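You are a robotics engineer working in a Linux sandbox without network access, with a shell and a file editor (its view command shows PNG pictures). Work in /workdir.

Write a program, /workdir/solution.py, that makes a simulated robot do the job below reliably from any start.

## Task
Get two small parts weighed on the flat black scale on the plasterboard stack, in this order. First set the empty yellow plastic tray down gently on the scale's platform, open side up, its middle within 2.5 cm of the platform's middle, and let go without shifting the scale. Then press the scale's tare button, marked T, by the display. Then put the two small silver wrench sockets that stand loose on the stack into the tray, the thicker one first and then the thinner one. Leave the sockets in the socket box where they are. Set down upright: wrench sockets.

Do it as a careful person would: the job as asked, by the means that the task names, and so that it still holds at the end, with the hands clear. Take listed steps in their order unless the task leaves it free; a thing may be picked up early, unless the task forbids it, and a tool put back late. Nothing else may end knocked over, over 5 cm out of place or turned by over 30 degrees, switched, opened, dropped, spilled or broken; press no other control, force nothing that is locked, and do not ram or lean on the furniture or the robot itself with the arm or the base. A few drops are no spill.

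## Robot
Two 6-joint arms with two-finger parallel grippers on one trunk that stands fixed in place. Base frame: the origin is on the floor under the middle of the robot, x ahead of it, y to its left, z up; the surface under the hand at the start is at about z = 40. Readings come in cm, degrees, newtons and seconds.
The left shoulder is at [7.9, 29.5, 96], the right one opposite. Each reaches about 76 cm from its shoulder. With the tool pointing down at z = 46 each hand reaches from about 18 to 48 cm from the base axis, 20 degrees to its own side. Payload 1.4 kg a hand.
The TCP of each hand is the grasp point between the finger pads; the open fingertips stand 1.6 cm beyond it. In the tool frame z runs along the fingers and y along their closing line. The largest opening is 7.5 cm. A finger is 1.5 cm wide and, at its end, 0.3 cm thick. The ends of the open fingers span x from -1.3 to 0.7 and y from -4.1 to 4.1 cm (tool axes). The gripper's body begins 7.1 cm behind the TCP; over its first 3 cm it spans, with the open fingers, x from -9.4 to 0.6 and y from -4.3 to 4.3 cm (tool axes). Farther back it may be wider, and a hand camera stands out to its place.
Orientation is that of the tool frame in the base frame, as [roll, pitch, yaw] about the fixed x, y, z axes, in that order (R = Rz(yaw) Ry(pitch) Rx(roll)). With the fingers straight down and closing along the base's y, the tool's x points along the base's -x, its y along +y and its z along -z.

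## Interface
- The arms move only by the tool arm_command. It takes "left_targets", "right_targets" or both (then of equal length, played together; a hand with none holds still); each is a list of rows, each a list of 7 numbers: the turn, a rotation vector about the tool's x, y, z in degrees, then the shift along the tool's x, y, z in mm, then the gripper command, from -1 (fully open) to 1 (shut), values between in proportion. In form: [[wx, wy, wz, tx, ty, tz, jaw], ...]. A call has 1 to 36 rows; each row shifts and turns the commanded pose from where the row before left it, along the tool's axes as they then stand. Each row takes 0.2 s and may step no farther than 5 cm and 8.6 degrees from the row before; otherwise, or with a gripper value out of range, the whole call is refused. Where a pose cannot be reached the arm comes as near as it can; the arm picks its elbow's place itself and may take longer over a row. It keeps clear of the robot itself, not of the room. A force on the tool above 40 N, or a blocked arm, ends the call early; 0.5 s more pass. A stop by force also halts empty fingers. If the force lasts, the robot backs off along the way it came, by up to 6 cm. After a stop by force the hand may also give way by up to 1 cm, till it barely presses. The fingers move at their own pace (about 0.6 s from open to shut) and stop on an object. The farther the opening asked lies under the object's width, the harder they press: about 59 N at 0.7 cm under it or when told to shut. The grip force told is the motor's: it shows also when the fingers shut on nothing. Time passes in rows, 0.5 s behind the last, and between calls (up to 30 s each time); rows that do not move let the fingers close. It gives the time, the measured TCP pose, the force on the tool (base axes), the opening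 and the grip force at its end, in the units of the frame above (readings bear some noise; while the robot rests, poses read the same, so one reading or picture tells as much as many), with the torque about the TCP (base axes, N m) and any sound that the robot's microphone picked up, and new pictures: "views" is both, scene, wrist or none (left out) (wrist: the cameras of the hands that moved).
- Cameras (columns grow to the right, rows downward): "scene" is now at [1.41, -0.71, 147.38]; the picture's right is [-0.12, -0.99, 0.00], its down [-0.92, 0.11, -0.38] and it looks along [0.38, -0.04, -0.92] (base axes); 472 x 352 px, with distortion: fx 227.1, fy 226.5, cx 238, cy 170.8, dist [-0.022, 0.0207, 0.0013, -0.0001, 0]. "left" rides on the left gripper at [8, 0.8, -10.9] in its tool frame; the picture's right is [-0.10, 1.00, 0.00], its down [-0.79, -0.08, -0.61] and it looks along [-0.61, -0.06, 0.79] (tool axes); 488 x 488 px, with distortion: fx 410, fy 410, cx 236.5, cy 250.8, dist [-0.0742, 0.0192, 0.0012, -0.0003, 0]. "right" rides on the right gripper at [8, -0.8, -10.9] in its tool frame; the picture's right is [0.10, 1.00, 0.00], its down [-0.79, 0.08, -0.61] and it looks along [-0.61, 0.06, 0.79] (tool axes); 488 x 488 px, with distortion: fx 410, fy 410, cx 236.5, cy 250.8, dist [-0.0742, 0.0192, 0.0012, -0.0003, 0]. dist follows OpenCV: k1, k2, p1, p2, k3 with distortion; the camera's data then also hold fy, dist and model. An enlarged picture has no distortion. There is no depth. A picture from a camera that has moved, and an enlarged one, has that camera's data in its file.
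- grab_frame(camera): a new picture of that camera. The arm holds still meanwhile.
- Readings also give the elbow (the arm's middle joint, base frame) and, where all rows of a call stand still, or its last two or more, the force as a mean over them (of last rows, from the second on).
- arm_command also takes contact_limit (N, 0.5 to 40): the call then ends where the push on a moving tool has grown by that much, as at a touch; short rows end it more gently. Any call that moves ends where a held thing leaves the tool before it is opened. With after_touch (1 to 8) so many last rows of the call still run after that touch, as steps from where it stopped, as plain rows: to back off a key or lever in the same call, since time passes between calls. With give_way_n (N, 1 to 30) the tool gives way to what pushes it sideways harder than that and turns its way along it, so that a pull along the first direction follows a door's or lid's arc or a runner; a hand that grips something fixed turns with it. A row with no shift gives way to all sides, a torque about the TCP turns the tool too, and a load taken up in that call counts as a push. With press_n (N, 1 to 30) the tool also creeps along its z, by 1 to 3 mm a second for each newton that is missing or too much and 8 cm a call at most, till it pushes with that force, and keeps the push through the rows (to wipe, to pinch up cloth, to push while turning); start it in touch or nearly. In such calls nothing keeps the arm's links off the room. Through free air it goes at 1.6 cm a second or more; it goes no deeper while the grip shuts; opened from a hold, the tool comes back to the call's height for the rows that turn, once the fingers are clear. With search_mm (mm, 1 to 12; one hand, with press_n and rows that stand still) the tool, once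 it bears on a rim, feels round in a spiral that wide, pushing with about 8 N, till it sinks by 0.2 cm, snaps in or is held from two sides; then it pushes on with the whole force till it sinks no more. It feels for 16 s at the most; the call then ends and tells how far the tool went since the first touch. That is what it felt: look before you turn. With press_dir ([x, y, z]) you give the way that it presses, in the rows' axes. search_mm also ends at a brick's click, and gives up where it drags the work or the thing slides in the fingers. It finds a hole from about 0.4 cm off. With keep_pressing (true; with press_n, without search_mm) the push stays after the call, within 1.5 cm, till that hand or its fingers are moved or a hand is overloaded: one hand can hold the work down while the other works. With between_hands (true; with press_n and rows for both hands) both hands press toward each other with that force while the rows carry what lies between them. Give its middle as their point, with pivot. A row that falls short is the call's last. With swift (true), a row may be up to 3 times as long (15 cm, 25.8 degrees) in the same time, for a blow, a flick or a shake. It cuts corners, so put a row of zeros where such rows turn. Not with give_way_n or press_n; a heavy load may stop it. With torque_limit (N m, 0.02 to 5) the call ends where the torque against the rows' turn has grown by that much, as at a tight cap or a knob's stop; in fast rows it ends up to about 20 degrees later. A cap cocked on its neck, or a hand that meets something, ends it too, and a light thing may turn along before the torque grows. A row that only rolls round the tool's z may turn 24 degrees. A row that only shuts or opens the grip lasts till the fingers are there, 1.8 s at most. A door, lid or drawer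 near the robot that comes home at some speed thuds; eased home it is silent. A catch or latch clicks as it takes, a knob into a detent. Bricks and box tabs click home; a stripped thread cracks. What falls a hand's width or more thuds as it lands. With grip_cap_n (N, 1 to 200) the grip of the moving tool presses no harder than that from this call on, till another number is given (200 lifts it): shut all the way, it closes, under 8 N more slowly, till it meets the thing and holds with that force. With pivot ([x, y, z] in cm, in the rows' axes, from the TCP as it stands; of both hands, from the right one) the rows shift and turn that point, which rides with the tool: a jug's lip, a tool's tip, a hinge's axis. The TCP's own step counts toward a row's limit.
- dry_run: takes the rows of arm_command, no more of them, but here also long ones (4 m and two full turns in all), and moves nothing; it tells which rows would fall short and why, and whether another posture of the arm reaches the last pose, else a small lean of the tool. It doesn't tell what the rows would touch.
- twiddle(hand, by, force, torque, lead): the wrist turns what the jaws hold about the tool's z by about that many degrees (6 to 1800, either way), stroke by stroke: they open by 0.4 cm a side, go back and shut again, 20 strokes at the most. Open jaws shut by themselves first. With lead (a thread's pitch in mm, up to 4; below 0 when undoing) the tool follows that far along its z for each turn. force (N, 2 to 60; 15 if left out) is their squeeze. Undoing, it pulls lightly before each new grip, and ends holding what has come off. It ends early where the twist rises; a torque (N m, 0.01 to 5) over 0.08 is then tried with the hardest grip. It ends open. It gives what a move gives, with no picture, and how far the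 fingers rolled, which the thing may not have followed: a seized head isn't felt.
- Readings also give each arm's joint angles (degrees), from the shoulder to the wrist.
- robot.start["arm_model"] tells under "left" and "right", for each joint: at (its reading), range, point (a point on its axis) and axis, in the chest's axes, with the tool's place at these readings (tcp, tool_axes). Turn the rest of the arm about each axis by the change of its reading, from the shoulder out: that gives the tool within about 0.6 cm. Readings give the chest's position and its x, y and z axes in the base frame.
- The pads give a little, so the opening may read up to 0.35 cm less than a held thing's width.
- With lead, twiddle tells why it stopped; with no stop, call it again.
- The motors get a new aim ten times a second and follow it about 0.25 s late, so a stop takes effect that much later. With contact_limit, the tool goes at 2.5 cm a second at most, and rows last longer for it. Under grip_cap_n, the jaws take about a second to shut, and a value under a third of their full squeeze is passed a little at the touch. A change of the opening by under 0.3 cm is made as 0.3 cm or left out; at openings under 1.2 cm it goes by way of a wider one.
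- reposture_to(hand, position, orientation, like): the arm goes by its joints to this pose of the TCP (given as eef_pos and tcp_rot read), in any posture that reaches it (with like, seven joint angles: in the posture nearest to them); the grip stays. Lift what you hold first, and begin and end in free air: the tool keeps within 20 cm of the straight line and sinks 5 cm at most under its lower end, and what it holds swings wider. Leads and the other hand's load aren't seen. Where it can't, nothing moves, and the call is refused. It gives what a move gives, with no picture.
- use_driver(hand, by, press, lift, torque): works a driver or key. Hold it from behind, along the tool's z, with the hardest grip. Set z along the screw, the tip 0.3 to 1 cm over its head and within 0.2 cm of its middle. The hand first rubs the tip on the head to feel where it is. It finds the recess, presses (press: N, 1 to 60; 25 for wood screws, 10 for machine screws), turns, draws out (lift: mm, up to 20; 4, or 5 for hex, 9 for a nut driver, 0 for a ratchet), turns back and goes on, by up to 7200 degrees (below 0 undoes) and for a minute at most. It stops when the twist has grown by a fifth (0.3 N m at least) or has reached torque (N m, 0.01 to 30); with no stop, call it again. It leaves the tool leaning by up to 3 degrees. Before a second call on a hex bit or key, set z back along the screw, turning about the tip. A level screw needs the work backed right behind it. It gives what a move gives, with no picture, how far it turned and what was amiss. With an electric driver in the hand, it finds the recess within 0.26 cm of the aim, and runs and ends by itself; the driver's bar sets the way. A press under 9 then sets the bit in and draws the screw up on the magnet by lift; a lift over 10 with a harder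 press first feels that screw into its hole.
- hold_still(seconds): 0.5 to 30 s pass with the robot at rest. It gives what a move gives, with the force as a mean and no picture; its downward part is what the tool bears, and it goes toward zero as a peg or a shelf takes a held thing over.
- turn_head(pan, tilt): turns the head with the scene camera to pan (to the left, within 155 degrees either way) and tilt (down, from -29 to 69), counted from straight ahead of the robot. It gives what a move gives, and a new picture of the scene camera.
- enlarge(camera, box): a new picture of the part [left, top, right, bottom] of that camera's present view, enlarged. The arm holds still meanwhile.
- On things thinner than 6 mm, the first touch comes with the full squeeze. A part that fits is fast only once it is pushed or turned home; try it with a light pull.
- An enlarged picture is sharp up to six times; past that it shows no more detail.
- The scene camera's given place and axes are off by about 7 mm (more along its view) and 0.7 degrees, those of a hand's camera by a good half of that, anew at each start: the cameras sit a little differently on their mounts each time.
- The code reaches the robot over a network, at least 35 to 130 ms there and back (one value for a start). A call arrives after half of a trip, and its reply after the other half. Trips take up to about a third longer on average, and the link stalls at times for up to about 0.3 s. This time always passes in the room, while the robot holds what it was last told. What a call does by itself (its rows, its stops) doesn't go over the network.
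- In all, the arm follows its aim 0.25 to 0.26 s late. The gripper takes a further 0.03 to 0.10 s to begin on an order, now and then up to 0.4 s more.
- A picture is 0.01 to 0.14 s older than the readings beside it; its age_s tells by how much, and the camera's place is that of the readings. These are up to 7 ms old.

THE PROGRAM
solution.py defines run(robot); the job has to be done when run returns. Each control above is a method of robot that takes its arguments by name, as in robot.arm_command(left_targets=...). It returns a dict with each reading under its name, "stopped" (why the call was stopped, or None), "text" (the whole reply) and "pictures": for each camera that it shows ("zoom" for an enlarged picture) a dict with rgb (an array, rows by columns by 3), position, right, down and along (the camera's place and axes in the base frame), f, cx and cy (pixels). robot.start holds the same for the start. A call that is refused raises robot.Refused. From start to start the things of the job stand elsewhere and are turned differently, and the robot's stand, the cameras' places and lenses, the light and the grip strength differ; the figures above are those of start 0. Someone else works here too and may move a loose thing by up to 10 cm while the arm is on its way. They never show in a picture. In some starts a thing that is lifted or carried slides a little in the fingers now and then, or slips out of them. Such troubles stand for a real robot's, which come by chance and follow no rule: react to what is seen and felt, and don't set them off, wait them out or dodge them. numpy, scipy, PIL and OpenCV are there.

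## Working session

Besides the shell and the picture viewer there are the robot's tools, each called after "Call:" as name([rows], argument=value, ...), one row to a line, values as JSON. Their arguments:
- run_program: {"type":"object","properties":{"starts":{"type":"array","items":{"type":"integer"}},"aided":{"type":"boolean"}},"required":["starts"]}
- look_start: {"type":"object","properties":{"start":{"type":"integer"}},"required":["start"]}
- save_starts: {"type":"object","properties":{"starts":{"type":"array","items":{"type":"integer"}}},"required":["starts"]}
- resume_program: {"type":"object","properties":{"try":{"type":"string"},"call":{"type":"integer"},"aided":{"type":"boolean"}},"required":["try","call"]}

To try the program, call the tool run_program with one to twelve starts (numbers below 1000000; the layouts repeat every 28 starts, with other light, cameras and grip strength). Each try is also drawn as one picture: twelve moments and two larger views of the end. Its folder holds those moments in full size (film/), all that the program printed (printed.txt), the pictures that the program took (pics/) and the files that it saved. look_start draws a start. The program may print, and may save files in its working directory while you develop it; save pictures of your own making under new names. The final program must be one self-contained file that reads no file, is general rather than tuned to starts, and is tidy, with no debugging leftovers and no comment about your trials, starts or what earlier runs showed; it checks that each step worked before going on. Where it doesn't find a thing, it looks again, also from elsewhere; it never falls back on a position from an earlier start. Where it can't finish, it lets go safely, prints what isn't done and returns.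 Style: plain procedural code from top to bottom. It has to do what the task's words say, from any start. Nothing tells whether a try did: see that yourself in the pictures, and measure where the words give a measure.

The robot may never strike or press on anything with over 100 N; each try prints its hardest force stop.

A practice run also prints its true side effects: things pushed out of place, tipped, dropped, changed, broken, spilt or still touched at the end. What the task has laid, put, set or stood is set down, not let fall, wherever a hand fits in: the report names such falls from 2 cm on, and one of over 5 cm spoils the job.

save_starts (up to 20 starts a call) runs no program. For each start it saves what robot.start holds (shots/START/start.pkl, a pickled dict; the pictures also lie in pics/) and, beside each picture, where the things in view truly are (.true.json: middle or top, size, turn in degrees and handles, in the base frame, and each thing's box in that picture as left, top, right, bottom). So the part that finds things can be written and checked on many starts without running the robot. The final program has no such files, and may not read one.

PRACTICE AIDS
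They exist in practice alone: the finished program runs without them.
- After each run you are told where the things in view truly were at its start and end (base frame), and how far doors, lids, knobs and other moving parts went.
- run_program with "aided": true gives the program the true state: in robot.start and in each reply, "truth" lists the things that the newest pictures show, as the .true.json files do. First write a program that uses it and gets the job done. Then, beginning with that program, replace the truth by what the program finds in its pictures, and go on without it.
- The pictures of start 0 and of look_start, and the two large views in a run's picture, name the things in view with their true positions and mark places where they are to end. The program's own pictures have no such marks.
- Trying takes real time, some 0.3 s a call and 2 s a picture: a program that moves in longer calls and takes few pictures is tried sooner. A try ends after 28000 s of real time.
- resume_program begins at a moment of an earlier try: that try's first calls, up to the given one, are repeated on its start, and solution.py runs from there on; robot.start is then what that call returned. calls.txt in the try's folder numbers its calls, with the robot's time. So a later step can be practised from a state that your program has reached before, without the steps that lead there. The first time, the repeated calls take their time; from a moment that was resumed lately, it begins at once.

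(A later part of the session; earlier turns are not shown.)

```bash
cd /workdir && cat src/a_base.py
```

```text
"""Set the yellow tray on the scale, press tare, then stand the two loose sockets in the tray.

Lengths are in cm and angles in degrees. A "place" is a pair (position, rotation matrix) in the
base frame. The head camera finds the things; a hand's own camera guides the last centimetres,
because the arm's readings are only roughly true. Things are measured by fitting the outlines of
simple shapes to the pictures.
"""
import itertools

import cv2
import numpy as np
from scipy.spatial.transform import Rotation

UP = np.array([0.0, 0.0, 1.0])
BOARD = 40.0                            # height of the stack's top
ORIGIN = np.zeros(3), np.eye(3)
SIDE = {"left": 1, "right": -1}
JOINTS = [0, 1, 3, 4, 5, 6]             # the entries of the joint readings that move
BACKLASH = np.array([0.2, 0.7, 0.3, 0.35, 0.25, 0.2])   # how far each joint trails its command

TRAY_HALF = np.array([7.0, 10.0])       # the tray's frame: middle of its underside, y lengthwise
TRAY_HEIGHT = 4.5
TRAY_FLOOR = 0.3
TRAY_SHIFT = np.array([-0.2, -1.45, 0.0])
PLATFORM = BOARD + 1.8                  # the scale's frame: middle of its platform, y to the display
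SCALE_MIDDLE = np.array([0.0, 1.8])
SCALE_HALF = np.array([8.5, 11.0])
DISPLAY = np.array([0.0, 10.4, 0.0])
DISPLAY_HALF = np.array([3.0, 1.2])
BUTTON = np.array([-5.4, 10.4, 0.3])
SOCKET_HEIGHT = 2.6
SOCKET_WIDTHS = (2.6, 2.3)

FULL_OPENING = 7.5
FINGERTIP = np.array([0.6, 0.0, 1.65])  # in the tool frame: the corner that is lowest when the tool leans
# The outline of a finger as its camera sees it: (x, distance from the pad's face, z) in the tool frame.
FINGER = np.array([[0.6, 1.1, -1.9], [0.6, 0.7, -0.9], [0.6, 0.55, 0.0], [0.6, 0.27, 1.62],
                   [0.6, 0.0, 1.68], [-0.55, 0.0, 1.62], [-1.2, 0.0, 1.25], [-1.95, 0.0, 0.25]])


class Stuck(Exception):
    """A step that could not be done."""


def give_up(reason):
    raise Stuck(reason)


# ---------------------------------------------------------------- geometry

def turn(vector):
    return cv2.Rodrigues(np.radians(np.asarray(vector, float)))[0]


def turn_vector(rotation):
    return Rotation.from_matrix(rotation).as_rotvec(degrees=True)


def yaw(angle):
    return turn([0, 0, angle])


def heading_of(vector):
    return np.degrees(np.arctan2(vector[1], vector[0]))


def tool_axes(heading, lean, sideways=0.0):
    """Fingers down, leaning toward the heading and to its left; the camera trails behind."""
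    return yaw(heading) @ turn([sideways, 0, 0]) @ turn([0, -lean, 0]) @ np.diag([-1.0, 1.0, -1.0])


def outward(place, points):
    return np.asarray(points, float) @ place[1].T + place[0]


def inward(place, points):
    return (np.asarray(points, float) - place[0]) @ place[1]


def compose(frame, place):
    """A place that is given in a frame, in the base's terms."""
    return outward(frame, place[0]), frame[1] @ place[1]


def relative(frame, place):
    """A place in the terms of a frame."""
    return inward(frame, place[0]), frame[1].T @ place[1]


def shifted(place, shift):
    return place[0] + shift, place[1]


def grid(*axes):
    return np.stack(np.meshgrid(*axes, indexing="ij"), -1).reshape(-1, len(axes))


def span(reach, step):
    return np.arange(-reach, reach + step / 2, step)


def slab(half, radius, z, middle=(0.0, 0.0)):
    """Points round a level rectangle with rounded corners."""
    angles = np.radians(np.linspace(0, 90, 9))
    inner = np.asarray(half, float) - radius
    arc = inner + radius * np.c_[np.cos(angles), np.sin(angles)]
    steps = np.linspace(0, 1, 6, endpoint=False)
    quarter = np.r_[arc, np.c_[np.full(6, half[0]), steps * inner[1]], np.c_[steps * inner[0], np.full(6, half[1])]]
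    points = np.concatenate([quarter * signs for signs in itertools.product((1, -1), repeat=2)])
    return np.c_[points + middle[:2], np.full(len(points), z)]


def disc(width, z):
    return slab((width / 2, width / 2), width / 2, z)


# A shape is a list of convex parts: (points, 1 if the part is brighter than what is round it, else -1).
# Outlines more than 0.5 below a shape's origin are left out: shadows and reflections blur them.
TRAY_SHAPE = [(np.r_[slab(TRAY_HALF, 1.0, TRAY_HEIGHT), slab(TRAY_HALF - 0.1, 1.0, 0.5),
                     slab(TRAY_HALF - 0.5, 0.8, 0.0)], 1)]
PANEL_SHAPE = [(slab(DISPLAY_HALF, 0.0, 0.0, DISPLAY), 1),
               (slab((0.38, 0.09), 0.0, BUTTON[2], BUTTON + [0, -0.38, 0]), 1),
               (slab((0.1, 0.46), 0.0, BUTTON[2], BUTTON), 1)]
SCALE_SHAPE = PANEL_SHAPE + [(np.r_[slab(SCALE_HALF, 1.8, -0.1, SCALE_MIDDLE),
                                    slab(SCALE_HALF - 0.1, 1.8, -1.6, SCALE_MIDDLE)], -1)]


def mouth_shape(width):
    """The rim of an upright socket, in a frame at the middle of its top."""
    return [(np.r_[disc(width, -0.12), disc(width - 0.2, 0.0)], 1)]


# ---------------------------------------------------------------- arms

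def forward(arm, angles):
    """The tool's place at these joint angles, and how it shifts and turns with each of them."""
    frame, spins, pivots = (arm["chest"], np.eye(3)), [], []
    for axis, point, change in zip(arm["axis"], arm["point"], angles - arm["at"]):
        spins.append(frame[1] @ axis)
        pivots.append(outward(frame, point))
        turned = frame[1] @ turn(axis * change)
        frame = pivots[-1] - turned @ point, turned
    place = compose(frame, arm["tool"])
    return place, np.r_[np.cross(spins, place[0] - np.array(pivots)).T, 15 * np.transpose(spins)]


def solve(arm, place, angles):
    """Joint angles, near the given ones, that bring the tool as near as can be to a place; and the miss in cm."""
    for _ in range(25):
        (position, rotation), slopes = forward(arm, angles)
        miss = np.r_[place[0] - position, 15 * cv2.Rodrigues(place[1] @ rotation.T)[0].ravel()]
        if np.linalg.norm(miss) < 0.01:
            break
        push = slopes.T @ miss
        slopes = slopes * ~((angles <= arm["low"]) & (push < 0) | (angles >= arm["high"]) & (push > 0))
        step = np.degrees(np.linalg.solve(slopes.T @ slopes + 0.3 * np.eye(6), slopes.T @ miss))
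        angles = np.clip(angles + step / max(1, np.abs(step).max() / 25), arm["low"], arm["high"])
    return angles, np.linalg.norm(miss)


def read_place(bot, hand):
    readings = bot["readings"]
    return (np.array(readings[hand + "_eef_pos"], float),
            Rotation.from_euler("xyz", readings[hand + "_tcp_rot"], degrees=True).as_matrix())


def read_angles(bot, hand):
    return solve(bot[hand], read_place(bot, hand), np.array(bot["readings"][hand + "_joint angles"])[JOINTS])[0]


def hand_place(bot, hand):
    """The tool's place as read, put right by the error that the cameras have found."""
    return compose(read_place(bot, hand), bot[hand]["error"])


def align(bot, hand, seen, known):
    """Learn a hand's error from a thing that, going by the hand, is at seen, while it is known to be elsewhere."""
    bot[hand]["error"] = relative(read_place(bot, hand), compose(known, relative(seen, hand_place(bot, hand))))


def as_read(bot, hand, place):
    return compose(place, relative(bot[hand]["error"], ORIGIN))


def reachable(bot, hand, place, spare):
    """Whether the hand can take this place, and also one that lies so much farther off."""
    position, rotation = as_read(bot, hand, place)
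    away = position - bot[hand]["shoulder"]
    farther = position + spare * away / np.linalg.norm(away)
    return all(solve(bot[hand], (point, rotation), bot[hand]["at"])[1] < 0.05 for point in (farther, position))


def opening_of(bot, hand):
    return bot["readings"][hand + "_grip_width"]


def play(bot, hand, rows, **options):
    """Run rows of six numbers with the present opening; tell whether they ran to their end."""
    arm = bot[hand]
    rows = [[float(value) for value in row] + [1 - 2 * arm["opening"] / FULL_OPENING] for row in rows]
    for first in range(0, len(rows), 36):
        bot["readings"] = bot["robot"].arm_command(**{hand + "_targets": rows[first:first + 36]}, **options)
        if bot["readings"]["stopped"]:
            arm["command"] = read_angles(bot, hand)
            return False
    angles = read_angles(bot, hand)
    arm["command"] = angles + np.clip(arm["command"] - angles, -BACKLASH, BACKLASH)
    return True


def move(bot, hand, place, speed=2.5, **options):
    """Go straight to a place at about so many cm a row, leading each joint by as much as it trails."""
    arm, start, angles = bot[hand], read_place(bot, hand), read_angles(bot, hand)
    shift, spin = relative(start, as_read(bot, hand, place))
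    spin = turn_vector(spin)
    count = int(np.ceil(max(np.linalg.norm(shift) / speed, np.linalg.norm(spin) / min(2.5 * speed, 5.0), 2)))
    shares = (1 - np.cos(np.linspace(0, np.pi, count + 1))) / 2
    rows, commanded = [], forward(arm, arm["command"])[0]
    for share, stride in zip(shares[1:], np.diff(shares)):
        before, angles = angles, solve(arm, compose(start, (share * shift, turn(share * spin))), angles)[0]
        arm["command"] = angles + BACKLASH * np.clip((angles - before) / stride / 0.12, -1, 1)
        last, commanded = commanded, forward(arm, arm["command"])[0]
        step = relative(last, commanded)
        row = np.r_[turn_vector(step[1]), 10 * step[0]]
        parts = int(max(np.linalg.norm(row[:3]) / 8.5, np.linalg.norm(row[3:]) / 49)) + 1
        rows += [row / parts] * parts
    return play(bot, hand, rows, **options)


def nudge(bot, hand, shift, speed=1.0, **options):
    position, rotation = hand_place(bot, hand)
    return move(bot, hand, (position + shift, rotation), speed, **options)


def grip(bot, hand, opening, **options):
    bot[hand]["opening"] = float(np.clip(opening, 0, FULL_OPENING))
    play(bot, hand, np.zeros((2, 6)), **options)
    return opening_of(bot, hand)


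def press_down(bot, hand, force, rows=5):
    """Let the hand creep straight down until it bears on something with about that force."""
    direction = read_place(bot, hand)[1].T @ -UP
    play(bot, hand, np.zeros((rows, 6)), press_n=force, press_dir=[float(value) for value in direction])


def overhead(place):
    """A waypoint above a place that is clear of the things on the stack and of the robot's shoulder."""
    position = place[0] - 5 * place[1][:, 2]
    return np.array([max(position[0], 34), position[1], max(place[0][2], BOARD + 17)]), place[1]


def park(bot, hand):
    """Rise clear of everything and wait at the side, out of the head camera's way."""
    if hand_place(bot, hand)[0][2] < BOARD + 16:
        move(bot, hand, overhead(hand_place(bot, hand)), 2.0)
    move(bot, hand, (np.array([30, 45 * SIDE[hand], BOARD + 32]), tool_axes(0, 0)), 3.0)


# ---------------------------------------------------------------- pictures

def view_of(picture):
    """A picture without distortion, with its camera's place and lens."""
    lens = np.array([[picture["f"], 0, picture["cx"]], [0, picture.get("fy", picture["f"]), picture["cy"]], [0, 0, 1.0]])
    rgb = np.ascontiguousarray(picture["rgb"])
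    if "dist" in picture:
        rgb = cv2.undistort(rgb, lens, np.array(picture["dist"], float))
    rotation = Rotation.from_matrix(np.transpose([picture["right"], picture["down"], picture["along"]])).as_matrix()
    return {"rgb": rgb.astype(np.float32), "lens": lens, "place": (np.array(picture["position"], float), rotation)}


def project(view, points):
    seen = inward(view["place"], points)
    return seen[..., :2] / np.maximum(seen[..., 2:], 0.1) * np.diag(view["lens"])[:2] + view["lens"][:2, 2]


def sample(image, pixels):
    flat = pixels.reshape(-1, 2).astype(np.float32)
    padded = np.resize(flat, (len(flat) // 1000 + 1, 1000, 2))
    values = cv2.remap(image, padded, None, cv2.INTER_LINEAR, borderMode=cv2.BORDER_REPLICATE)
    return values.reshape(-1, *image.shape[2:])[:len(flat)].reshape(pixels.shape[:-1] + image.shape[2:])


def box_round(view, points):
    """The box of the picture's own proportions that holds these points, for an enlargement."""
    size = np.array(view["rgb"].shape[1::-1])
    pixels = project(view, points)
    half = size / 2 * np.clip((np.ptp(pixels, axis=0) / size).max(), 1 / 6, 1)
    middle = np.clip((pixels.min(0) + pixels.max(0)) / 2, half, size - half)
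    return [int(value) for value in np.r_[middle - half, middle + half]]


def head_view(bot, middle, half):
    """An enlarged picture from the head of the square round a point."""
    box = box_round(bot["scene"], middle + np.c_[grid([-1, 1], [-1, 1]) * half, np.zeros(4)])
    return view_of(bot["robot"].enlarge(camera="scene", box=box)["pictures"]["zoom"])


def camera_place(bot, hand):
    return compose(hand_place(bot, hand), bot[hand]["mount"])


def hand_view(bot, hand, points=None):
    """A picture from a hand, enlarged round the points if any are given, with the fingers masked."""
    if points is None:
        view = view_of(bot["robot"].grab_frame(camera=hand)["pictures"][hand])
    else:
        box = box_round(dict(bot[hand]["view"], place=camera_place(bot, hand)), points)
        view = view_of(bot["robot"].enlarge(camera=hand, box=box)["pictures"]["zoom"])
    view["place"] = camera_place(bot, hand)
    view["hidden"] = np.zeros(view["rgb"].shape[:2], np.uint8)
    bulk = np.r_[FINGER, [[0.6, 2.9, -5.5], [0.6, 0.0, -5.5], [-8.0, 0.0, -7.0], [-8.0, 2.9, -7.0]]]
    for side in (1, -1):
        corners = (bulk + [0, opening_of(bot, hand) / 2, 0]) * [1, side, 1]
        pixels = project(view, outward(hand_place(bot, hand), corners)).astype(np.int32)
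        cv2.fillConvexPoly(view["hidden"], cv2.convexHull(pixels), 1)
    view["hidden"] = cv2.dilate(view["hidden"], np.ones((13, 13), np.uint8))
    return view


def top_view(view, image, middle, half, step):
    """The image as seen from straight above at the middle's height, and the point under each pixel."""
    xs, ys = span(half[0], step), span(half[1], step)
    points = (middle + grid(xs, ys, [0.0])).reshape(len(xs), len(ys), 3)
    return sample(image, project(view, points)), points


def blur(image, width):
    return cv2.GaussianBlur(image, (0, 0), width)


def lightness(view):
    return blur(np.log(view["rgb"].mean(2) + 12), 0.8)


def yellowness(view):
    """From 0 on the board to 1 on the tray."""
    red, green, blue = cv2.split(blur(view["rgb"], 0.8))
    return np.clip(((np.minimum(red, green) - blue) / (red + green + blue + 20) - 0.08) / 0.14, 0, 1)


def glitter(view, gap):
    """From 0 on plain surfaces to 1 where sharp edges crowd, as on a socket's polished mouth."""
    light = lightness(view)
    slope = np.hypot(cv2.Sobel(light, -1, 1, 0), cv2.Sobel(light, -1, 0, 1)) / 8
    level = max(0.025, 4 * float(np.median(slope)))
    brush = cv2.getStructuringElement(cv2.MORPH_ELLIPSE, (int(gap) | 1, int(gap) | 1))
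    return blur(cv2.morphologyEx(np.clip(slope / level - 0.5, 0, 1), cv2.MORPH_CLOSE, brush), 0.8)


def outline(view, shape, place, spacing=4.0):
    """Visible points on the outlines of a shape's parts: in its frame, as pixels, and the way to the darker side."""
    found = []
    for corners, sign in shape:
        corners = corners[inward(view["place"], outward(place, corners))[:, 2] > 2]
        if len(corners) < 3:
            continue
        pixels = project(view, outward(place, corners))
        ring = cv2.convexHull(pixels.astype(np.float32), returnPoints=False)[:, 0]
        edges = pixels[np.roll(ring, -1)] - pixels[ring]
        lengths = np.linalg.norm(edges, axis=1) + 1e-9
        marks = np.arange(0, lengths.sum(), max(spacing, lengths.sum() / 1500))
        index = np.searchsorted(np.cumsum(lengths), marks, side="right")
        share = ((np.cumsum(lengths)[index] - marks) / lengths[index])[:, None]
        points = share * corners[ring[index]] + (1 - share) * corners[np.roll(ring, -1)[index]]
        found.append(np.c_[points, sign * edges[index, ::-1] * [1, -1] / lengths[index, None]])
    found = np.concatenate(found) if found else np.zeros((0, 5))
    pixels = project(view, outward(place, found[:, :3]))
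    keep = ((pixels > 6) & (pixels < np.array(view["rgb"].shape[1::-1]) - 7)).all(1) & (found[:, 2] > -0.5)
    if "hidden" in view:
        keep &= sample(view["hidden"], pixels) == 0
    return found[keep, :3], pixels[keep], found[keep, 3:]


def contrasts(view, image, shape, place, shifts, width, most):
    """For each shift of the shape, how well its outline parts bright from dark, from -1 to 1."""
    points, _, normals = outline(view, shape, place)
    if len(points) < 10:
        return np.zeros(len(shifts))
    every = len(points) // 80 + 1
    pixels = project(view, outward(place, points[::every]) + shifts[:, None])
    across = width * normals[::every]
    return np.clip((sample(image, pixels - across) - sample(image, pixels + across)) / most, -1, 1).mean(1)


def seek(view, image, shape, place, shifts, width, most):
    return place[0] + shifts[contrasts(view, image, shape, place, shifts, width, most).argmax()], place[1]


def fit(view, image, shape, place, spread, reaches, least):
    """Move a shape until its outline lies on the image's edges.

    The spread tells how far it may shift along and turn about each base axis. The edges are
    sought within the given reaches (pixels), one after the other, and must be as steep as least.
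    Returns the new place and the share of the visible outline that lies on an edge.
    """
    def moved(change):
        return place[0] + change[:3] * spread[:3], turn(change[3:] * spread[3:]) @ place[1]

    spread, change, support = np.array(spread, float), np.zeros(6), 0.0
    for reach in reaches:
        points, pixels, normals = outline(view, shape, moved(change))
        if len(points) < 12:
            return moved(change), 0.0
        steps = span(reach, 0.5)
        slopes = -2 * np.gradient(sample(image, pixels[:, None] + steps[:, None] * normals[:, None]), axis=1)
        slopes = cv2.blur(slopes, (3, 1))
        edges = pixels + steps[(slopes * (1 - 0.4 * (steps / reach) ** 2)).argmax(1), None] * normals
        steep = slopes.max(1) > least

        def misses(trial):
            return ((project(view, outward(moved(trial), points)) - edges) * normals).sum(1)

        for _ in range(4):
            miss = misses(change)
            gains = np.transpose([(misses(change + 1e-3 * unit) - miss) / 1e-3 for unit in np.eye(6)])
            weights = steep / (1 + (miss / (0.3 * reach)) ** 2) / 9
            change = change - np.linalg.solve(gains.T * weights @ gains + np.eye(6), gains.T @ (weights * miss) + change)
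        support = float(np.mean(steep & (np.abs(misses(change)) < 2.0)))
    return moved(change), support


def calibrate_mount(bot, hand, views):
    """Find where a hand's camera truly sits from the open fingers, which stay put in its pictures."""
    lights = [lightness(view) for view in views]
    line = np.concatenate([np.linspace(a, b, 6, endpoint=False) for a, b in zip(FINGER, FINGER[1:])])
    view = dict(views[0], place=bot[hand]["mount"])
    shift, worst = np.zeros(3), 0.0
    for reach, step in ((1.2, 0.1), (0.12, 0.02)):
        shifts = shift + grid(*[span(reach, step)] * 3)
        scores = []
        for side in (1, -1):
            points = (line + [0, FULL_OPENING / 2, 0]) * [1, side, 1]
            along = np.gradient(project(view, points), axis=0)
            across = 1.5 * side * along[:, ::-1] * [-1, 1] / np.linalg.norm(along, axis=1, keepdims=True)
            pixels = project(view, points - shifts[:, None])
            steps = [np.tanh((sample(light, pixels + across) - sample(light, pixels - across)) / 0.6) for light in lights]
            scores.append(np.max(np.mean(steps, axis=2), axis=0))
        best = np.argmax(scores[0] + scores[1] - 0.01 * (shifts ** 2).sum(1))
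        shift, worst = shifts[best], min(scores[0][best], scores[1][best])
    return shift, worst
```

```bash
cd /workdir && cat src/b_find.py
```

```text
# ---------------------------------------------------------------- finding things from the head

def blobs(mask, points, smallest):
    """Middle, long side, short side and heading of the long side of each patch in a top view."""
    count, labels = cv2.connectedComponents(mask.astype(np.uint8))
    found = []
    for label in np.nonzero(np.bincount(labels.ravel(), minlength=count)[1:] >= smallest)[0] + 1:
        middle, sides, angle = cv2.minAreaRect(points[labels == label][:, :2].astype(np.float32))
        found.append((np.array(middle), max(sides), min(sides), angle + 90 * (sides[1] > sides[0])))
    return found


def without_tray(view):
    hidden = cv2.dilate((yellowness(view) > 0.5).astype(np.uint8), np.ones((5, 5), np.uint8))
    return dict(view, hidden=np.maximum(hidden, view.get("hidden", hidden)))


def spot_scale(view, middle, half):
    """The scale's place, from its pale display and white T on the black top, or None."""
    light = lightness(view)
    view = without_tray(view)
    top, points = top_view(view, np.where(view["hidden"] > 0, np.percentile(light, 2), light).astype(np.float32),
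                           np.r_[middle[:2], PLATFORM], half, 0.15)
    pale = cv2.morphologyEx(top, cv2.MORPH_TOPHAT, np.ones((23, 23), np.uint8)) > 0.55
    best, best_score = None, 0.35
    for centre, length, width, angle in blobs(pale, points, 200):
        if abs(length - 2 * DISPLAY_HALF[0]) > 1.0 or not 1.4 < width < 3.2:
            continue
        for rotation in (yaw(angle), yaw(angle + 180)):
            place = np.r_[centre, PLATFORM] - rotation @ DISPLAY, rotation
            letter = sample(top, (outward(place, BUTTON + grid(span(0.4, 0.2), span(0.4, 0.2), [0])) - points[0, 0])[:, 1::-1] / 0.15)
            place, support = fit(view, light, SCALE_SHAPE, place, [1, 1, 0.01, 0.01, 0.01, 5], (6, 4, 3), 0.04)
            if np.ptp(letter) > 0.3 and support > best_score:
                best, best_score = place, support
    return best


def spot_tray(view, middle, half):
    """The place of the yellow patch that has the tray's size, standing at the middle's height, or None."""
    yellow = yellowness(view)
    top, points = top_view(view, yellow, middle + TRAY_HEIGHT * UP, half, 0.3)
    best, best_score = None, 0.5
    for centre, length, width, angle in blobs(top > 0.5, points, 1200):
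        if not (16 < length < 26 and 11 < width < 20):
            continue
        place = np.r_[centre, middle[2]], yaw(angle % 180 - 90)
        place, support = fit(view, yellow, TRAY_SHAPE, place, [3, 3, 0.01, 0.01, 0.01, 10], (20, 12, 6, 3), 0.08)
        if support > best_score:
            best, best_score = place, support
    return best


def face(bot, pan, tilt):
    if bot.get("head") != (pan, tilt):
        bot["readings"] = bot["robot"].turn_head(pan=pan, tilt=tilt)
        bot["scene"] = view_of(bot["readings"]["pictures"]["scene"])
        bot["head"] = pan, tilt


def search(bot, spot):
    """Find the scale or the tray in a wide picture, from one side after another, and measure it in a close one."""
    for pan, tilt, middle in ((0, 66, [48, 0]), (-30, 62, [48, -35]), (30, 62, [48, 35]), (0, 56, [65, 0])):
        face(bot, pan, tilt)
        middle, half = np.r_[middle, BOARD], np.array([28, 52])
        place = spot(head_view(bot, middle, half * [1, 0.9]), middle, half)
        if place is not None:
            place = spot(head_view(bot, place[0], 15), np.r_[place[0][:2], ground_at(bot, place[0])], (18, 18))
        if place is not None:
            return place
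    return None


def ground_at(bot, point):
    """The height of the scale or of the board, whichever lies under a point."""
    over_scale = "scale" in bot and (np.abs(inward(bot["scale"], point)[:2] - SCALE_MIDDLE) < SCALE_HALF).all()
    return PLATFORM if over_scale else BOARD


def survey(bot):
    """Measure the scale and the tray afresh. Returns the close picture of the scale."""
    if "scale" not in bot:
        bot["scale"] = search(bot, spot_scale) or give_up("the scale was not found")
    face(bot, 0, 66)
    view = head_view(bot, bot["scale"][0], 17)
    scale = spot_scale(view, bot["scale"][0], (16, 22))
    if scale is None:
        scale = search(bot, spot_scale) or bot["scale"]
        view = head_view(bot, scale[0], 17)
    bot["scale"] = scale
    tray = spot_tray(view, scale[0], (16, 22))
    if tray is None or np.linalg.norm(tray[0] - scale[0]) > 6:
        tray = search(bot, spot_tray) or give_up("the tray was not found")
    bot["tray"] = tray
    return view


def shows_zero(view, scale):
    """Whether the display's text is as short as "0 g"."""
    points = outward(scale, DISPLAY + grid(span(2.8, 0.05), span(0.45, 0.15) + 0.15, [0]))
    light = sample(lightness(view), project(view, points)).reshape(-1, 7)
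    ink = np.percentile(light, 75) - light.min(1)
    columns = np.nonzero(ink > max(0.45 * ink.max(), 0.15))[0]
    print('display', round(float(ink.max()), 2), len(columns) and round(np.ptp(columns) * 0.05, 2))  # DEV
    return len(columns) > 0 and 2.0 < 0.05 * np.ptp(columns) < 3.4


def follow_tray(view, guess, spread):
    """The tray's place near a guess, or None. The spread tells how unsure its position, height and tilt are."""
    yellow = yellowness(view)
    sideways, height, tilt = spread
    place = seek(view, yellow, TRAY_SHAPE, guess, grid(span(4, 0.4), span(4, 0.4), [0]), 6, 0.7)
    place, support = fit(view, yellow, TRAY_SHAPE, place, [sideways, sideways, height, tilt, tilt, 5], (20, 12, 6, 4, 3), 0.08)
    return place if support > 0.4 else None


def measure_mouth(view, guess, width, reach):
    """Fit a socket's mouth of that width near a guess of its middle; its size tells how far off it is."""
    size = width * view["lens"][0, 0] / inward(view["place"], guess)[2]
    image = glitter(view, size / 4)
    shape, place = mouth_shape(width), (guess, np.eye(3))
    if reach:
        place = seek(view, image, shape, place, grid(span(reach, 0.15), span(reach, 0.15), span(0.6, 0.6)), size / 12, 0.7)
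    reaches = np.maximum(size * np.array([0.2, 0.12, 0.06, 0.04]), 3)
    far = np.linalg.norm(guess - view["place"][0]) / 4
    place, support = fit(view, image, shape, place, [far, far, far, 1.5, 1.5, 0.01], reaches, 0.08)
    return place[0], support


def spot_sockets(view, middle, half, height):
    """Middle of the mouth and width of each socket that stands upright in a head view, its mouth at that height."""
    nominal = np.mean(SOCKET_WIDTHS)
    middle = np.r_[middle[:2], height]
    size = nominal * view["lens"][0, 0] / inward(view["place"], middle)[2]
    top, points = top_view(view, glitter(view, size / 4), middle, half, 0.1)
    light, _ = top_view(view, lightness(view), middle, half, 0.1)
    radius = np.linalg.norm(grid(span(2, 0.1), span(2, 0.1)), axis=1).reshape(41, 41)

    def mean_over(image, inner, outer):
        ring = ((radius >= inner) & (radius <= outer)).astype(np.float32)
        return cv2.filter2D(image, -1, ring / ring.sum())

    score = mean_over(top, 0.6, 1.1) - mean_over(top, 1.6, 2.0)
    hollow = mean_over(light, 1.0, 2.0) - mean_over(light, 0.0, 0.6)
    peaks = (score == cv2.dilate(score, np.ones((21, 21), np.uint8))) & (score > 0.45) & (hollow > 0.1)
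    found = []
    for guess in points[peaks]:
        centre, support = measure_mouth(view, guess, nominal, 0)
        eye = view["place"][0]
        stretch = (eye[2] - height) / (eye[2] - centre[2])
        centre = eye + stretch * (centre - eye)
        if support > 0.6 and 1.9 < nominal * stretch < 3.3 and all(np.linalg.norm(centre - other[0]) > 1.5 for other in found):
            found.append((centre, nominal * stretch))
    return found
```

```bash
cd /workdir && cat src/c_tray.py && cat src/x_collect.py && cat src/x_tray.py && cat build.sh dev_tail.py dbg.py lib.py show.sh brief.sh
```

```text
# ---------------------------------------------------------------- getting ready

def get_ready(robot):
    start = robot.start
    bot = {"robot": robot, "readings": start}
    for hand in SIDE:
        model, view = start["arm_model"][hand], view_of(start["pictures"][hand])
        arm = bot[hand] = {key: np.array(model[key], float)[JOINTS] for key in ("axis", "point", "at", "range")}
        arm["chest"] = np.array(start["chest position"], float)
        arm["shoulder"] = arm["chest"] + arm["point"][0]
        arm["tool"] = np.array(model["tcp"], float), Rotation.from_matrix(np.transpose(model["tool_axes"])).as_matrix()
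        arm["low"], arm["high"] = arm["range"].T + np.outer([1, -1], [3, 1.0, 6, 3, 3, 3])
        arm["command"], arm["opening"], arm["error"] = arm["at"], FULL_OPENING, ORIGIN
        arm["view"], arm["mount"] = view, relative(read_place(bot, hand), view["place"])
    return bot


def calibrate(bot, hand):
    """Look at the fingers against several backgrounds until both stand out."""
    views = [bot[hand]["view"]]
    for x, y, height in ((24, 22, 22), (30, 30, 22), (36, 18, 26), (22, 34, 26)):
        move(bot, hand, (np.array([x, y * SIDE[hand], BOARD + height]), tool_axes(0, 0)), 3.0)
        views.append(hand_view(bot, hand))
        shift, clearness = calibrate_mount(bot, hand, views)
        if clearness > 0.55:
            break
    if clearness > 0.25:
        bot[hand]["mount"] = shifted(bot[hand]["mount"], shift)


# ---------------------------------------------------------------- the tray

def tray_goal(bot, flipped):
    """The tray's place on the platform, a little off the middle so that the button stays free."""
    return compose(bot["scale"], (TRAY_SHIFT, yaw(180 * flipped)))


def tray_sits_well(bot):
    place = relative(bot["scale"], bot["tray"])
    corners = outward(place, slab(TRAY_HALF, 1.0, 0.0))
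    print('tray in scale', place[0].round(2), round(heading_of(place[1][:, 0]), 1), true_tray())  # DEV
    return np.linalg.norm(place[0][:2]) < 2.15 and corners[:, 1].max() < BUTTON[1] - 0.9


def plan_tray(bot):
    """Choose a hand and a pinch on one wall (in the tray's frame) with which it reaches the tray and its goal."""
    options = itertools.product(("right", "left"), (0, 180, 90, 270), (0.0, 2.0, 4.0), (20, 26, 31, 36, 41))
    options = sorted(options, key=lambda option: option[3] + 3 * option[2] + 30 * (option[1] % 180 > 0))
    for spare, (hand, heading, back, lean) in itertools.product((2.0, 1.0, 0.0), options):
        across = np.abs(yaw(heading).T @ np.r_[TRAY_HALF, 0])[1]
        pinch = yaw(heading) @ [-back, SIDE[hand] * (across - 0.15), TRAY_HEIGHT - 1.0], tool_axes(heading, lean)
        flipped = (bot["scale"][1] @ pinch[1])[0, 2] < 0
        places = compose(bot["tray"], pinch), compose(tray_goal(bot, flipped), pinch)
        if all(place[1][0, 2] > -0.1 and reachable(bot, hand, place, spare) for place in places):
            print('spare', spare, hand, heading, back, lean)  # DEV
            return hand, pinch, flipped
    give_up("the tray lies out of reach")


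def align_on_tray(bot, hand, view, first):
    """Learn the hand's error from a picture of the tray; tell whether the tray stands where it should."""
    seen = follow_tray(view, bot["tray"], (3, 1.5, 4) if first else (1.5, 0.5, 1))
    if seen is None:
        return False
    before = bot[hand]["error"]
    align(bot, hand, seen, bot["tray"])
    print('on tray', error_of(bot, hand))  # DEV
    if np.linalg.norm(bot[hand]["error"][0] - before[0]) > (4.0 if first else 1.5):
        bot[hand]["error"] = ORIGIN
        return False
    view["place"] = camera_place(bot, hand)
    return True


def pinch_tray(bot, hand, pinch):
    """Lead the fingers down either side of the wall by the hand's camera and shut them."""
    target = compose(bot["tray"], pinch)
    ahead = yaw(heading_of(target[1][:, 2]))
    bot[hand]["opening"] = FULL_OPENING
    move(bot, hand, overhead(target))
    for back, height in ((8, 7.5), (4, 4.5), (0, 0)):
        if not (move(bot, hand, shifted(target, ahead @ [-back, 0, height]), 1.2)
                and align_on_tray(bot, hand, hand_view(bot, hand), back == 8)):
            return False
    if np.linalg.norm(hand_place(bot, hand)[0] - target[0]) > 0.6:
        move(bot, hand, target, 1.0)
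    grip(bot, hand, 2.0)
    grip(bot, hand, 0.0, grip_cap_n=200)
    return holds_tray(bot, hand)


def holds_tray(bot, hand):
    return 0.08 < opening_of(bot, hand) < 0.9


def carry_tray(bot, hand, flipped):
    """Lift the pinched tray, bring it over the platform and lower it; the head camera checks each stage."""
    hold = relative(bot["tray"], hand_place(bot, hand))
    lifted = np.r_[bot["tray"][0][:2], PLATFORM + 2.8], bot["tray"][1]
    hold0 = hold  # DEV
    def peek():  # DEV
        g = compose(hand_place(bot, hand), relative(hold0, ORIGIN)); t = follow_tray(hand_view(bot, hand), g, (1.5, 1.5, 5))  # DEV
        print('peek', t and ((outward(t, hold0[0]) - outward(g, hold0[0])).round(2), turn_vector(t[1] @ g[1].T).round(1)), opening_of(bot, hand), true_tray())  # DEV
    peek()  # DEV
    for stop in (None, [0, -3, 2.6], [0, 0, 2.0], [0, 0, 1.4]):
        target = lifted if stop is None else shifted(tray_goal(bot, flipped), bot["scale"][1] @ stop)
        move(bot, hand, compose(target, hold), 1.2)
        if not holds_tray(bot, hand):
            return
        guess = compose(hand_place(bot, hand), relative(hold, ORIGIN))
        view = head_view(bot, guess[0], 17)
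        tray = follow_tray(view, guess, (3, 0.01, 0.01)) or guess
        print('tray', target[0].round(2), guess[0].round(2), tray[0].round(2), turn_vector(tray[1]).round(1), opening_of(bot, hand), true_tray())  # DEV
        peek()  # DEV
        hold = relative(tray, hand_place(bot, hand))
        if stop is not None:
            bot["scale"] = spot_scale(view, bot["scale"][0], (16, 22)) or bot["scale"]
    for force, height in ((4, 0.4), (1.5, -0.5)):
        grip(bot, hand, 0.0, grip_cap_n=force)
        peek()  # DEV
        move(bot, hand, shifted(compose(tray_goal(bot, flipped), hold), height * UP), 0.2)
        peek()  # DEV


def let_go(bot, hand, gap):
    """Ease the grip, open to so much more than the held width and rise straight out."""
    width = opening_of(bot, hand)
    if width < FULL_OPENING - 1:
        grip(bot, hand, width + 0.4)
        grip(bot, hand, width + gap)
    nudge(bot, hand, 4.5 * UP, 0.8)


def set_tray(bot):
    for _ in range(6):
        hand, pinch, flipped = plan_tray(bot)
        if pinch_tray(bot, hand, pinch):
            carry_tray(bot, hand, flipped)
        let_go(bot, hand, 2.0)
        park(bot, hand)
        survey(bot)
        if tray_sits_well(bot):
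            return
    give_up("the tray would not come to rest on the platform")


# ---------------------------------------------------------------- the tare button

def plan_button(bot):
    """Choose a hand and a pose with its shut fingers on the button, leaning away from the tray."""
    for spare, lean, hand in itertools.product((2.0, 1.0, 0.0), (15, 21, 27, 33), SIDE):
        heading = 0 if bot["scale"][1][0, 0] > 0 else 180
        axes = tool_axes(heading, lean, -13 if heading == 0 else 13)
        touch = compose(bot["scale"], (BUTTON + [0, 0.1, 0] - axes @ FINGERTIP, axes))
        if reachable(bot, hand, shifted(touch, -0.8 * UP), spare):
            print('button plan', spare, lean, hand)  # DEV
            return hand, touch
    give_up("the tare button lies out of reach")


def reach_button(bot, hand, touch):
    """Lead the shut fingers to just above the button by the hand's camera; tell whether they got there."""
    bot[hand]["opening"] = 0.0
    move(bot, hand, overhead(touch))
    for height in (7.0, 3.0, 1.0, 0.7, 0.5):
        move(bot, hand, shifted(touch, height * UP - max(height - 3, 0) / 2 * touch[1][:, 2]), 1.0)
        view = hand_view(bot, hand)
        if not align_on_tray(bot, hand, view, height > 5):
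            return False
        view, light = without_tray(view), lightness(view)
        seen = seek(view, light, PANEL_SHAPE, bot["scale"], grid(span(1.2, 0.1), span(1.2, 0.1), [0]), 3, 0.5)
        seen, support = fit(view, light, PANEL_SHAPE, seen, [1, 1, 0.05, 0.01, 0.01, 0.01], (6, 4, 3), 0.04)
        if support > 0.5:
            align(bot, hand, seen, bot["scale"])
        off = hand_place(bot, hand)[0] - touch[0]
        print('button', round(support, 2), error_of(bot, hand), 'off', off.round(2))  # DEV
        if off[2] < 1.5 and np.linalg.norm(off[:2]) < (0.3 if height > 0.5 else 0.55):
            return True
    return False


def tare(bot):
    """Press the button until the display shows zero; where it can't be read, the button's click must do."""
    clicks = 0
    for force in (3, 4, 6, 9, 12):
        hand, touch = plan_button(bot)
        if reach_button(bot, hand, touch):
            press_down(bot, hand, force, 6)
            clicks += "click" in bot["readings"]["text"]
            print('pressed', (hand_place(bot, hand)[0] - touch[0]).round(2), clicks)  # DEV
        nudge(bot, hand, 3 * UP)
        park(bot, hand)
        view = survey(bot)
        if not tray_sits_well(bot):
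            set_tray(bot)
        elif shows_zero(view, bot["scale"]) or clicks > 1:
            return
    give_up("the display does not show zero")


def run(robot):
    bot = get_ready(robot)
    for hand in SIDE:
        calibrate(bot, hand)
        park(bot, hand)
    print('mount', [bot[h]['mount'][0].round(2) for h in SIDE])
    shows_zero(survey(bot), bot['scale'])
    set_tray(bot)
    shows_zero(_VIEWS[-1] | {'rgb': _VIEWS[-1]['rgb'].astype(np.float32)}, bot['scale'])
    tare(bot)
    hand, scale = 'left', bot['scale']
    head_view(bot, scale[0] + [-9, 22, 0], 12)
    truth = robot.grab_frame(camera='scene')['truth'] + robot.start['truth']
    rng = np.random.default_rng(int(scale[0][0] * 1000))
    for width in SOCKET_WIDTHS:
        mouth = np.array([t for t in truth if t['name'] == 'wrench socket' and t['size'][0] == width][0]['centre']) + 1.3 * UP
        mouth = mouth + scale[0] - np.array([t for t in truth if t['name'] == 'mixing scale pan'][0]['top'])
        axes = tool_axes(heading_of(mouth - bot[hand]['shoulder']) / 2, rng.uniform(18, 24) + (scale[0][0] - 44))
        bot[hand]['opening'] = width + 1.3
        move(bot, hand, overhead((mouth, axes)))
        for h in (7, 2.8):
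            move(bot, hand, (mouth + (h - 0.5) * UP, axes), 1.5)
            if h == 7: hand_view(bot, hand)
            hand_view(bot, hand, mouth + grid([-1, 1], [-1, 1], [-0.5, 0.5]) * (3.5 if h == 7 else 2.2))
        nudge(bot, hand, 2 * UP)
        move(bot, hand, overhead((mouth, axes)))
    park(bot, hand)


def run(robot):
    bot = get_ready(robot)
    for hand in SIDE:
        calibrate(bot, hand)
        park(bot, hand)
    print('mount', [bot[h]['mount'][0].round(2) for h in SIDE])
    shows_zero(survey(bot), bot['scale'])
    set_tray(bot)
    return
    shows_zero(_VIEWS[-1] | {'rgb': _VIEWS[-1]['rgb'].astype(np.float32)}, bot['scale'])
    tare(bot)
    hand, scale = 'left', bot['scale']
    head_view(bot, scale[0] + [-9, 22, 0], 12)
    truth = robot.grab_frame(camera='scene')['truth'] + robot.start['truth']
    rng = np.random.default_rng(int(scale[0][0] * 1000))
    for width in SOCKET_WIDTHS:
        mouth = np.array([t for t in truth if t['name'] == 'wrench socket' and t['size'][0] == width][0]['centre']) + 1.3 * UP
        mouth = mouth + scale[0] - np.array([t for t in truth if t['name'] == 'mixing scale pan'][0]['top'])
        axes = tool_axes(heading_of(mouth - bot[hand]['shoulder']) / 2, rng.uniform(18, 24) + (scale[0][0] - 44))
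        bot[hand]['opening'] = width + 1.3
        move(bot, hand, overhead((mouth, axes)))
        for h in (7, 2.8):
            move(bot, hand, (mouth + (h - 0.5) * UP, axes), 1.5)
            if h == 7: hand_view(bot, hand)
            hand_view(bot, hand, mouth + grid([-1, 1], [-1, 1], [-0.5, 0.5]) * (3.5 if h == 7 else 2.2))
        nudge(bot, hand, 2 * UP)
        move(bot, hand, overhead((mouth, axes)))
    park(bot, hand)
#!/bin/bash
cd /workdir
cat "$@" dbg.py dev_tail.py > solution.py
python -m py_compile solution.py


# ---- development wrapper
import pickle, traceback, time, builtins
_OUT = open('out.txt', 'w')
np.set_printoptions(suppress=True, linewidth=200)
_CALLS, _NOTES = [], []
def print(*a):
    builtins.print('[%d]' % len(_CALLS), *a, file=_OUT, flush=True)
def _fmt(v): return np.round(v, 2).tolist()
class _Proxy:
    def __init__(s, r): s._r = r; s.start = r.start; s.Refused = r.Refused
    def __getattr__(s, name):
        def call(**k):
            r = getattr(s._r, name)(**k)
            _CALLS.append((name, k, r))
            if name == 'arm_command':
                h = 'left' if 'left_targets' in k else 'right'
                _MOVES.append(dict(call=len(_CALLS), hand=h, rows=k[h + '_targets'], options={a: b for a, b in k.items() if 'targets' not in a}, read={a: b for a, b in r.items() if a not in ('pictures', 'truth')}))
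                extra = [l for l in r['text'].split('\n') if not l.startswith(('left_', 'right_', 'time', 'chest', 'head', 'truth')) and 'allow a turn' not in l]
                builtins.print('   .%d' % len(_CALLS), r['time'], h[0], len(k[h + '_targets']), {a: (b if a != 'press_dir' else '') for a, b in k.items() if 'targets' not in a} or '', r[h + '_eef_pos'], 'F', r[h + '_force'], 'w', r[h + '_grip_width'], r[h + '_gripper_force'], r['stopped'] or '', extra or '', file=_OUT, flush=True)
            return r
        return call
_hand_view, _head_view = hand_view, head_view
_VIEWS = []
def hand_view(bot, hand, points=None):
    v = _hand_view(bot, hand, points)
    _VIEWS.append(dict(v, rgb=v['rgb'].astype(np.uint8), cam=hand, call=len(_CALLS), tool=hand_place(bot, hand), error=bot[hand]['error'], points=points, opening=opening_of(bot, hand), truth=_CALLS[-1][2].get('truth')))
    return v
def head_view(bot, middle, half):
    v = _head_view(bot, middle, half)
    _VIEWS.append(dict(v, rgb=v['rgb'].astype(np.uint8), cam='scene', call=len(_CALLS), middle=middle, half=half, truth=_CALLS[-1][2].get('truth')))
    return v
def _things(name):
    for c in _CALLS[::-1]:
        f = [t for t in c[2].get('truth') or [] if t['name'] == name and 'centre' in t]
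        if f: return f
    return []
def true_tray():
    return ['TRUE'] + [(t['centre'], t['yaw'], t['foot_top_z']) for t in _things('tees tray')]
def error_of(bot, hand):
    return 'err', bot[hand]['error'][0].round(2).tolist(), turn_vector(bot[hand]['error'][1]).round(1).tolist()
def true_button():
    return [t.get('now') for t in _things('mixing scale tare button')]
_move = move
def move(bot, hand, place, speed=2.5, **options):
    ok = _move(bot, hand, place, speed, **options)
    d = relative(place, hand_place(bot, hand))
    builtins.print('        miss', (hand_place(bot, hand)[0] - place[0]).round(2), turn_vector(d[1]).round(1), file=_OUT)
    return ok
_MOVES, _BOT = [], []
_get_ready = get_ready
def get_ready(robot):
    _BOT.append(_get_ready(robot))
    return _BOT[0]
_run = run
def run(robot):
    try:
        _run(_Proxy(robot))
    except Exception:
        builtins.print(traceback.format_exc()[-600:]); print(traceback.format_exc())
    pickle.dump(_VIEWS, open('views.pkl', 'wb'))
    pickle.dump((_MOVES, {a: b for a, b in robot.start.items() if a != 'pictures'}), open('moves.pkl', 'wb'))
    os.makedirs('over', exist_ok=True)
    for i, im in enumerate(OVER):
        cv2.imwrite('over_%03d.jpg' % i, im)
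# appended in development only: overlays of every fit
import os
OVER=[]
_fit=fit
def fit(view,image,shape,place,spread,reaches,least):
    p,s=_fit(view,image,shape,place,spread,reaches,least)
    im=np.clip((view['rgb'][:,:,::-1]/255.)**.7*255,0,255).astype(np.uint8).copy()
    for pl,col in ((place,(255,200,0)),(p,(0,0,255))):
        for q in outline(view,shape,pl,6.0)[1]: cv2.circle(im,tuple(np.int32(np.round(q))),1,col,-1)
    cv2.putText(im,'%d c%d s=%.2f'%(len(OVER),len(globals().get('_CALLS',[])),s),(3,18),0,0.6,(0,255,0),2)
    OVER.append(im)
    return p,s
import pickle, glob, sys, os
exec(open('/workdir/src/a_base.py').read()); exec(open('/workdir/src/b_find.py').read())
exec(open('/workdir/dbg.py').read())
from mont import mont
np.set_printoptions(suppress=True, linewidth=200, precision=2)
def views(run):
    V = pickle.load(open(run + '/views.pkl', 'rb'))
    for v in V: v['rgb'] = v['rgb'].astype(np.float32)
    return V
def things(v, name):
    return [t for t in v['truth'] or [] if t['name'] == name]
def bgr(v, g=0.7):
    return np.clip((v['rgb'][:, :, ::-1] / 255.) ** g * 255, 0, 255).astype(np.uint8).copy()
#!/bin/bash
# join the miss lines to their calls
awk '/^        miss/{sub(/^ +/,""); printf " %s", $0; next} {printf "\n%s", $0}' $1/out.txt | sed 's/  */ /g; s/array//g' | cut -c1-${2:-220}
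#!/bin/bash
# brief.sh RUN PATTERN
for d in runs/$1_start*; do echo "== $d"; ./show.sh $d ${3:-200} | grep -a -E "$2|reach|stopped|Error|Stuck"; done
```

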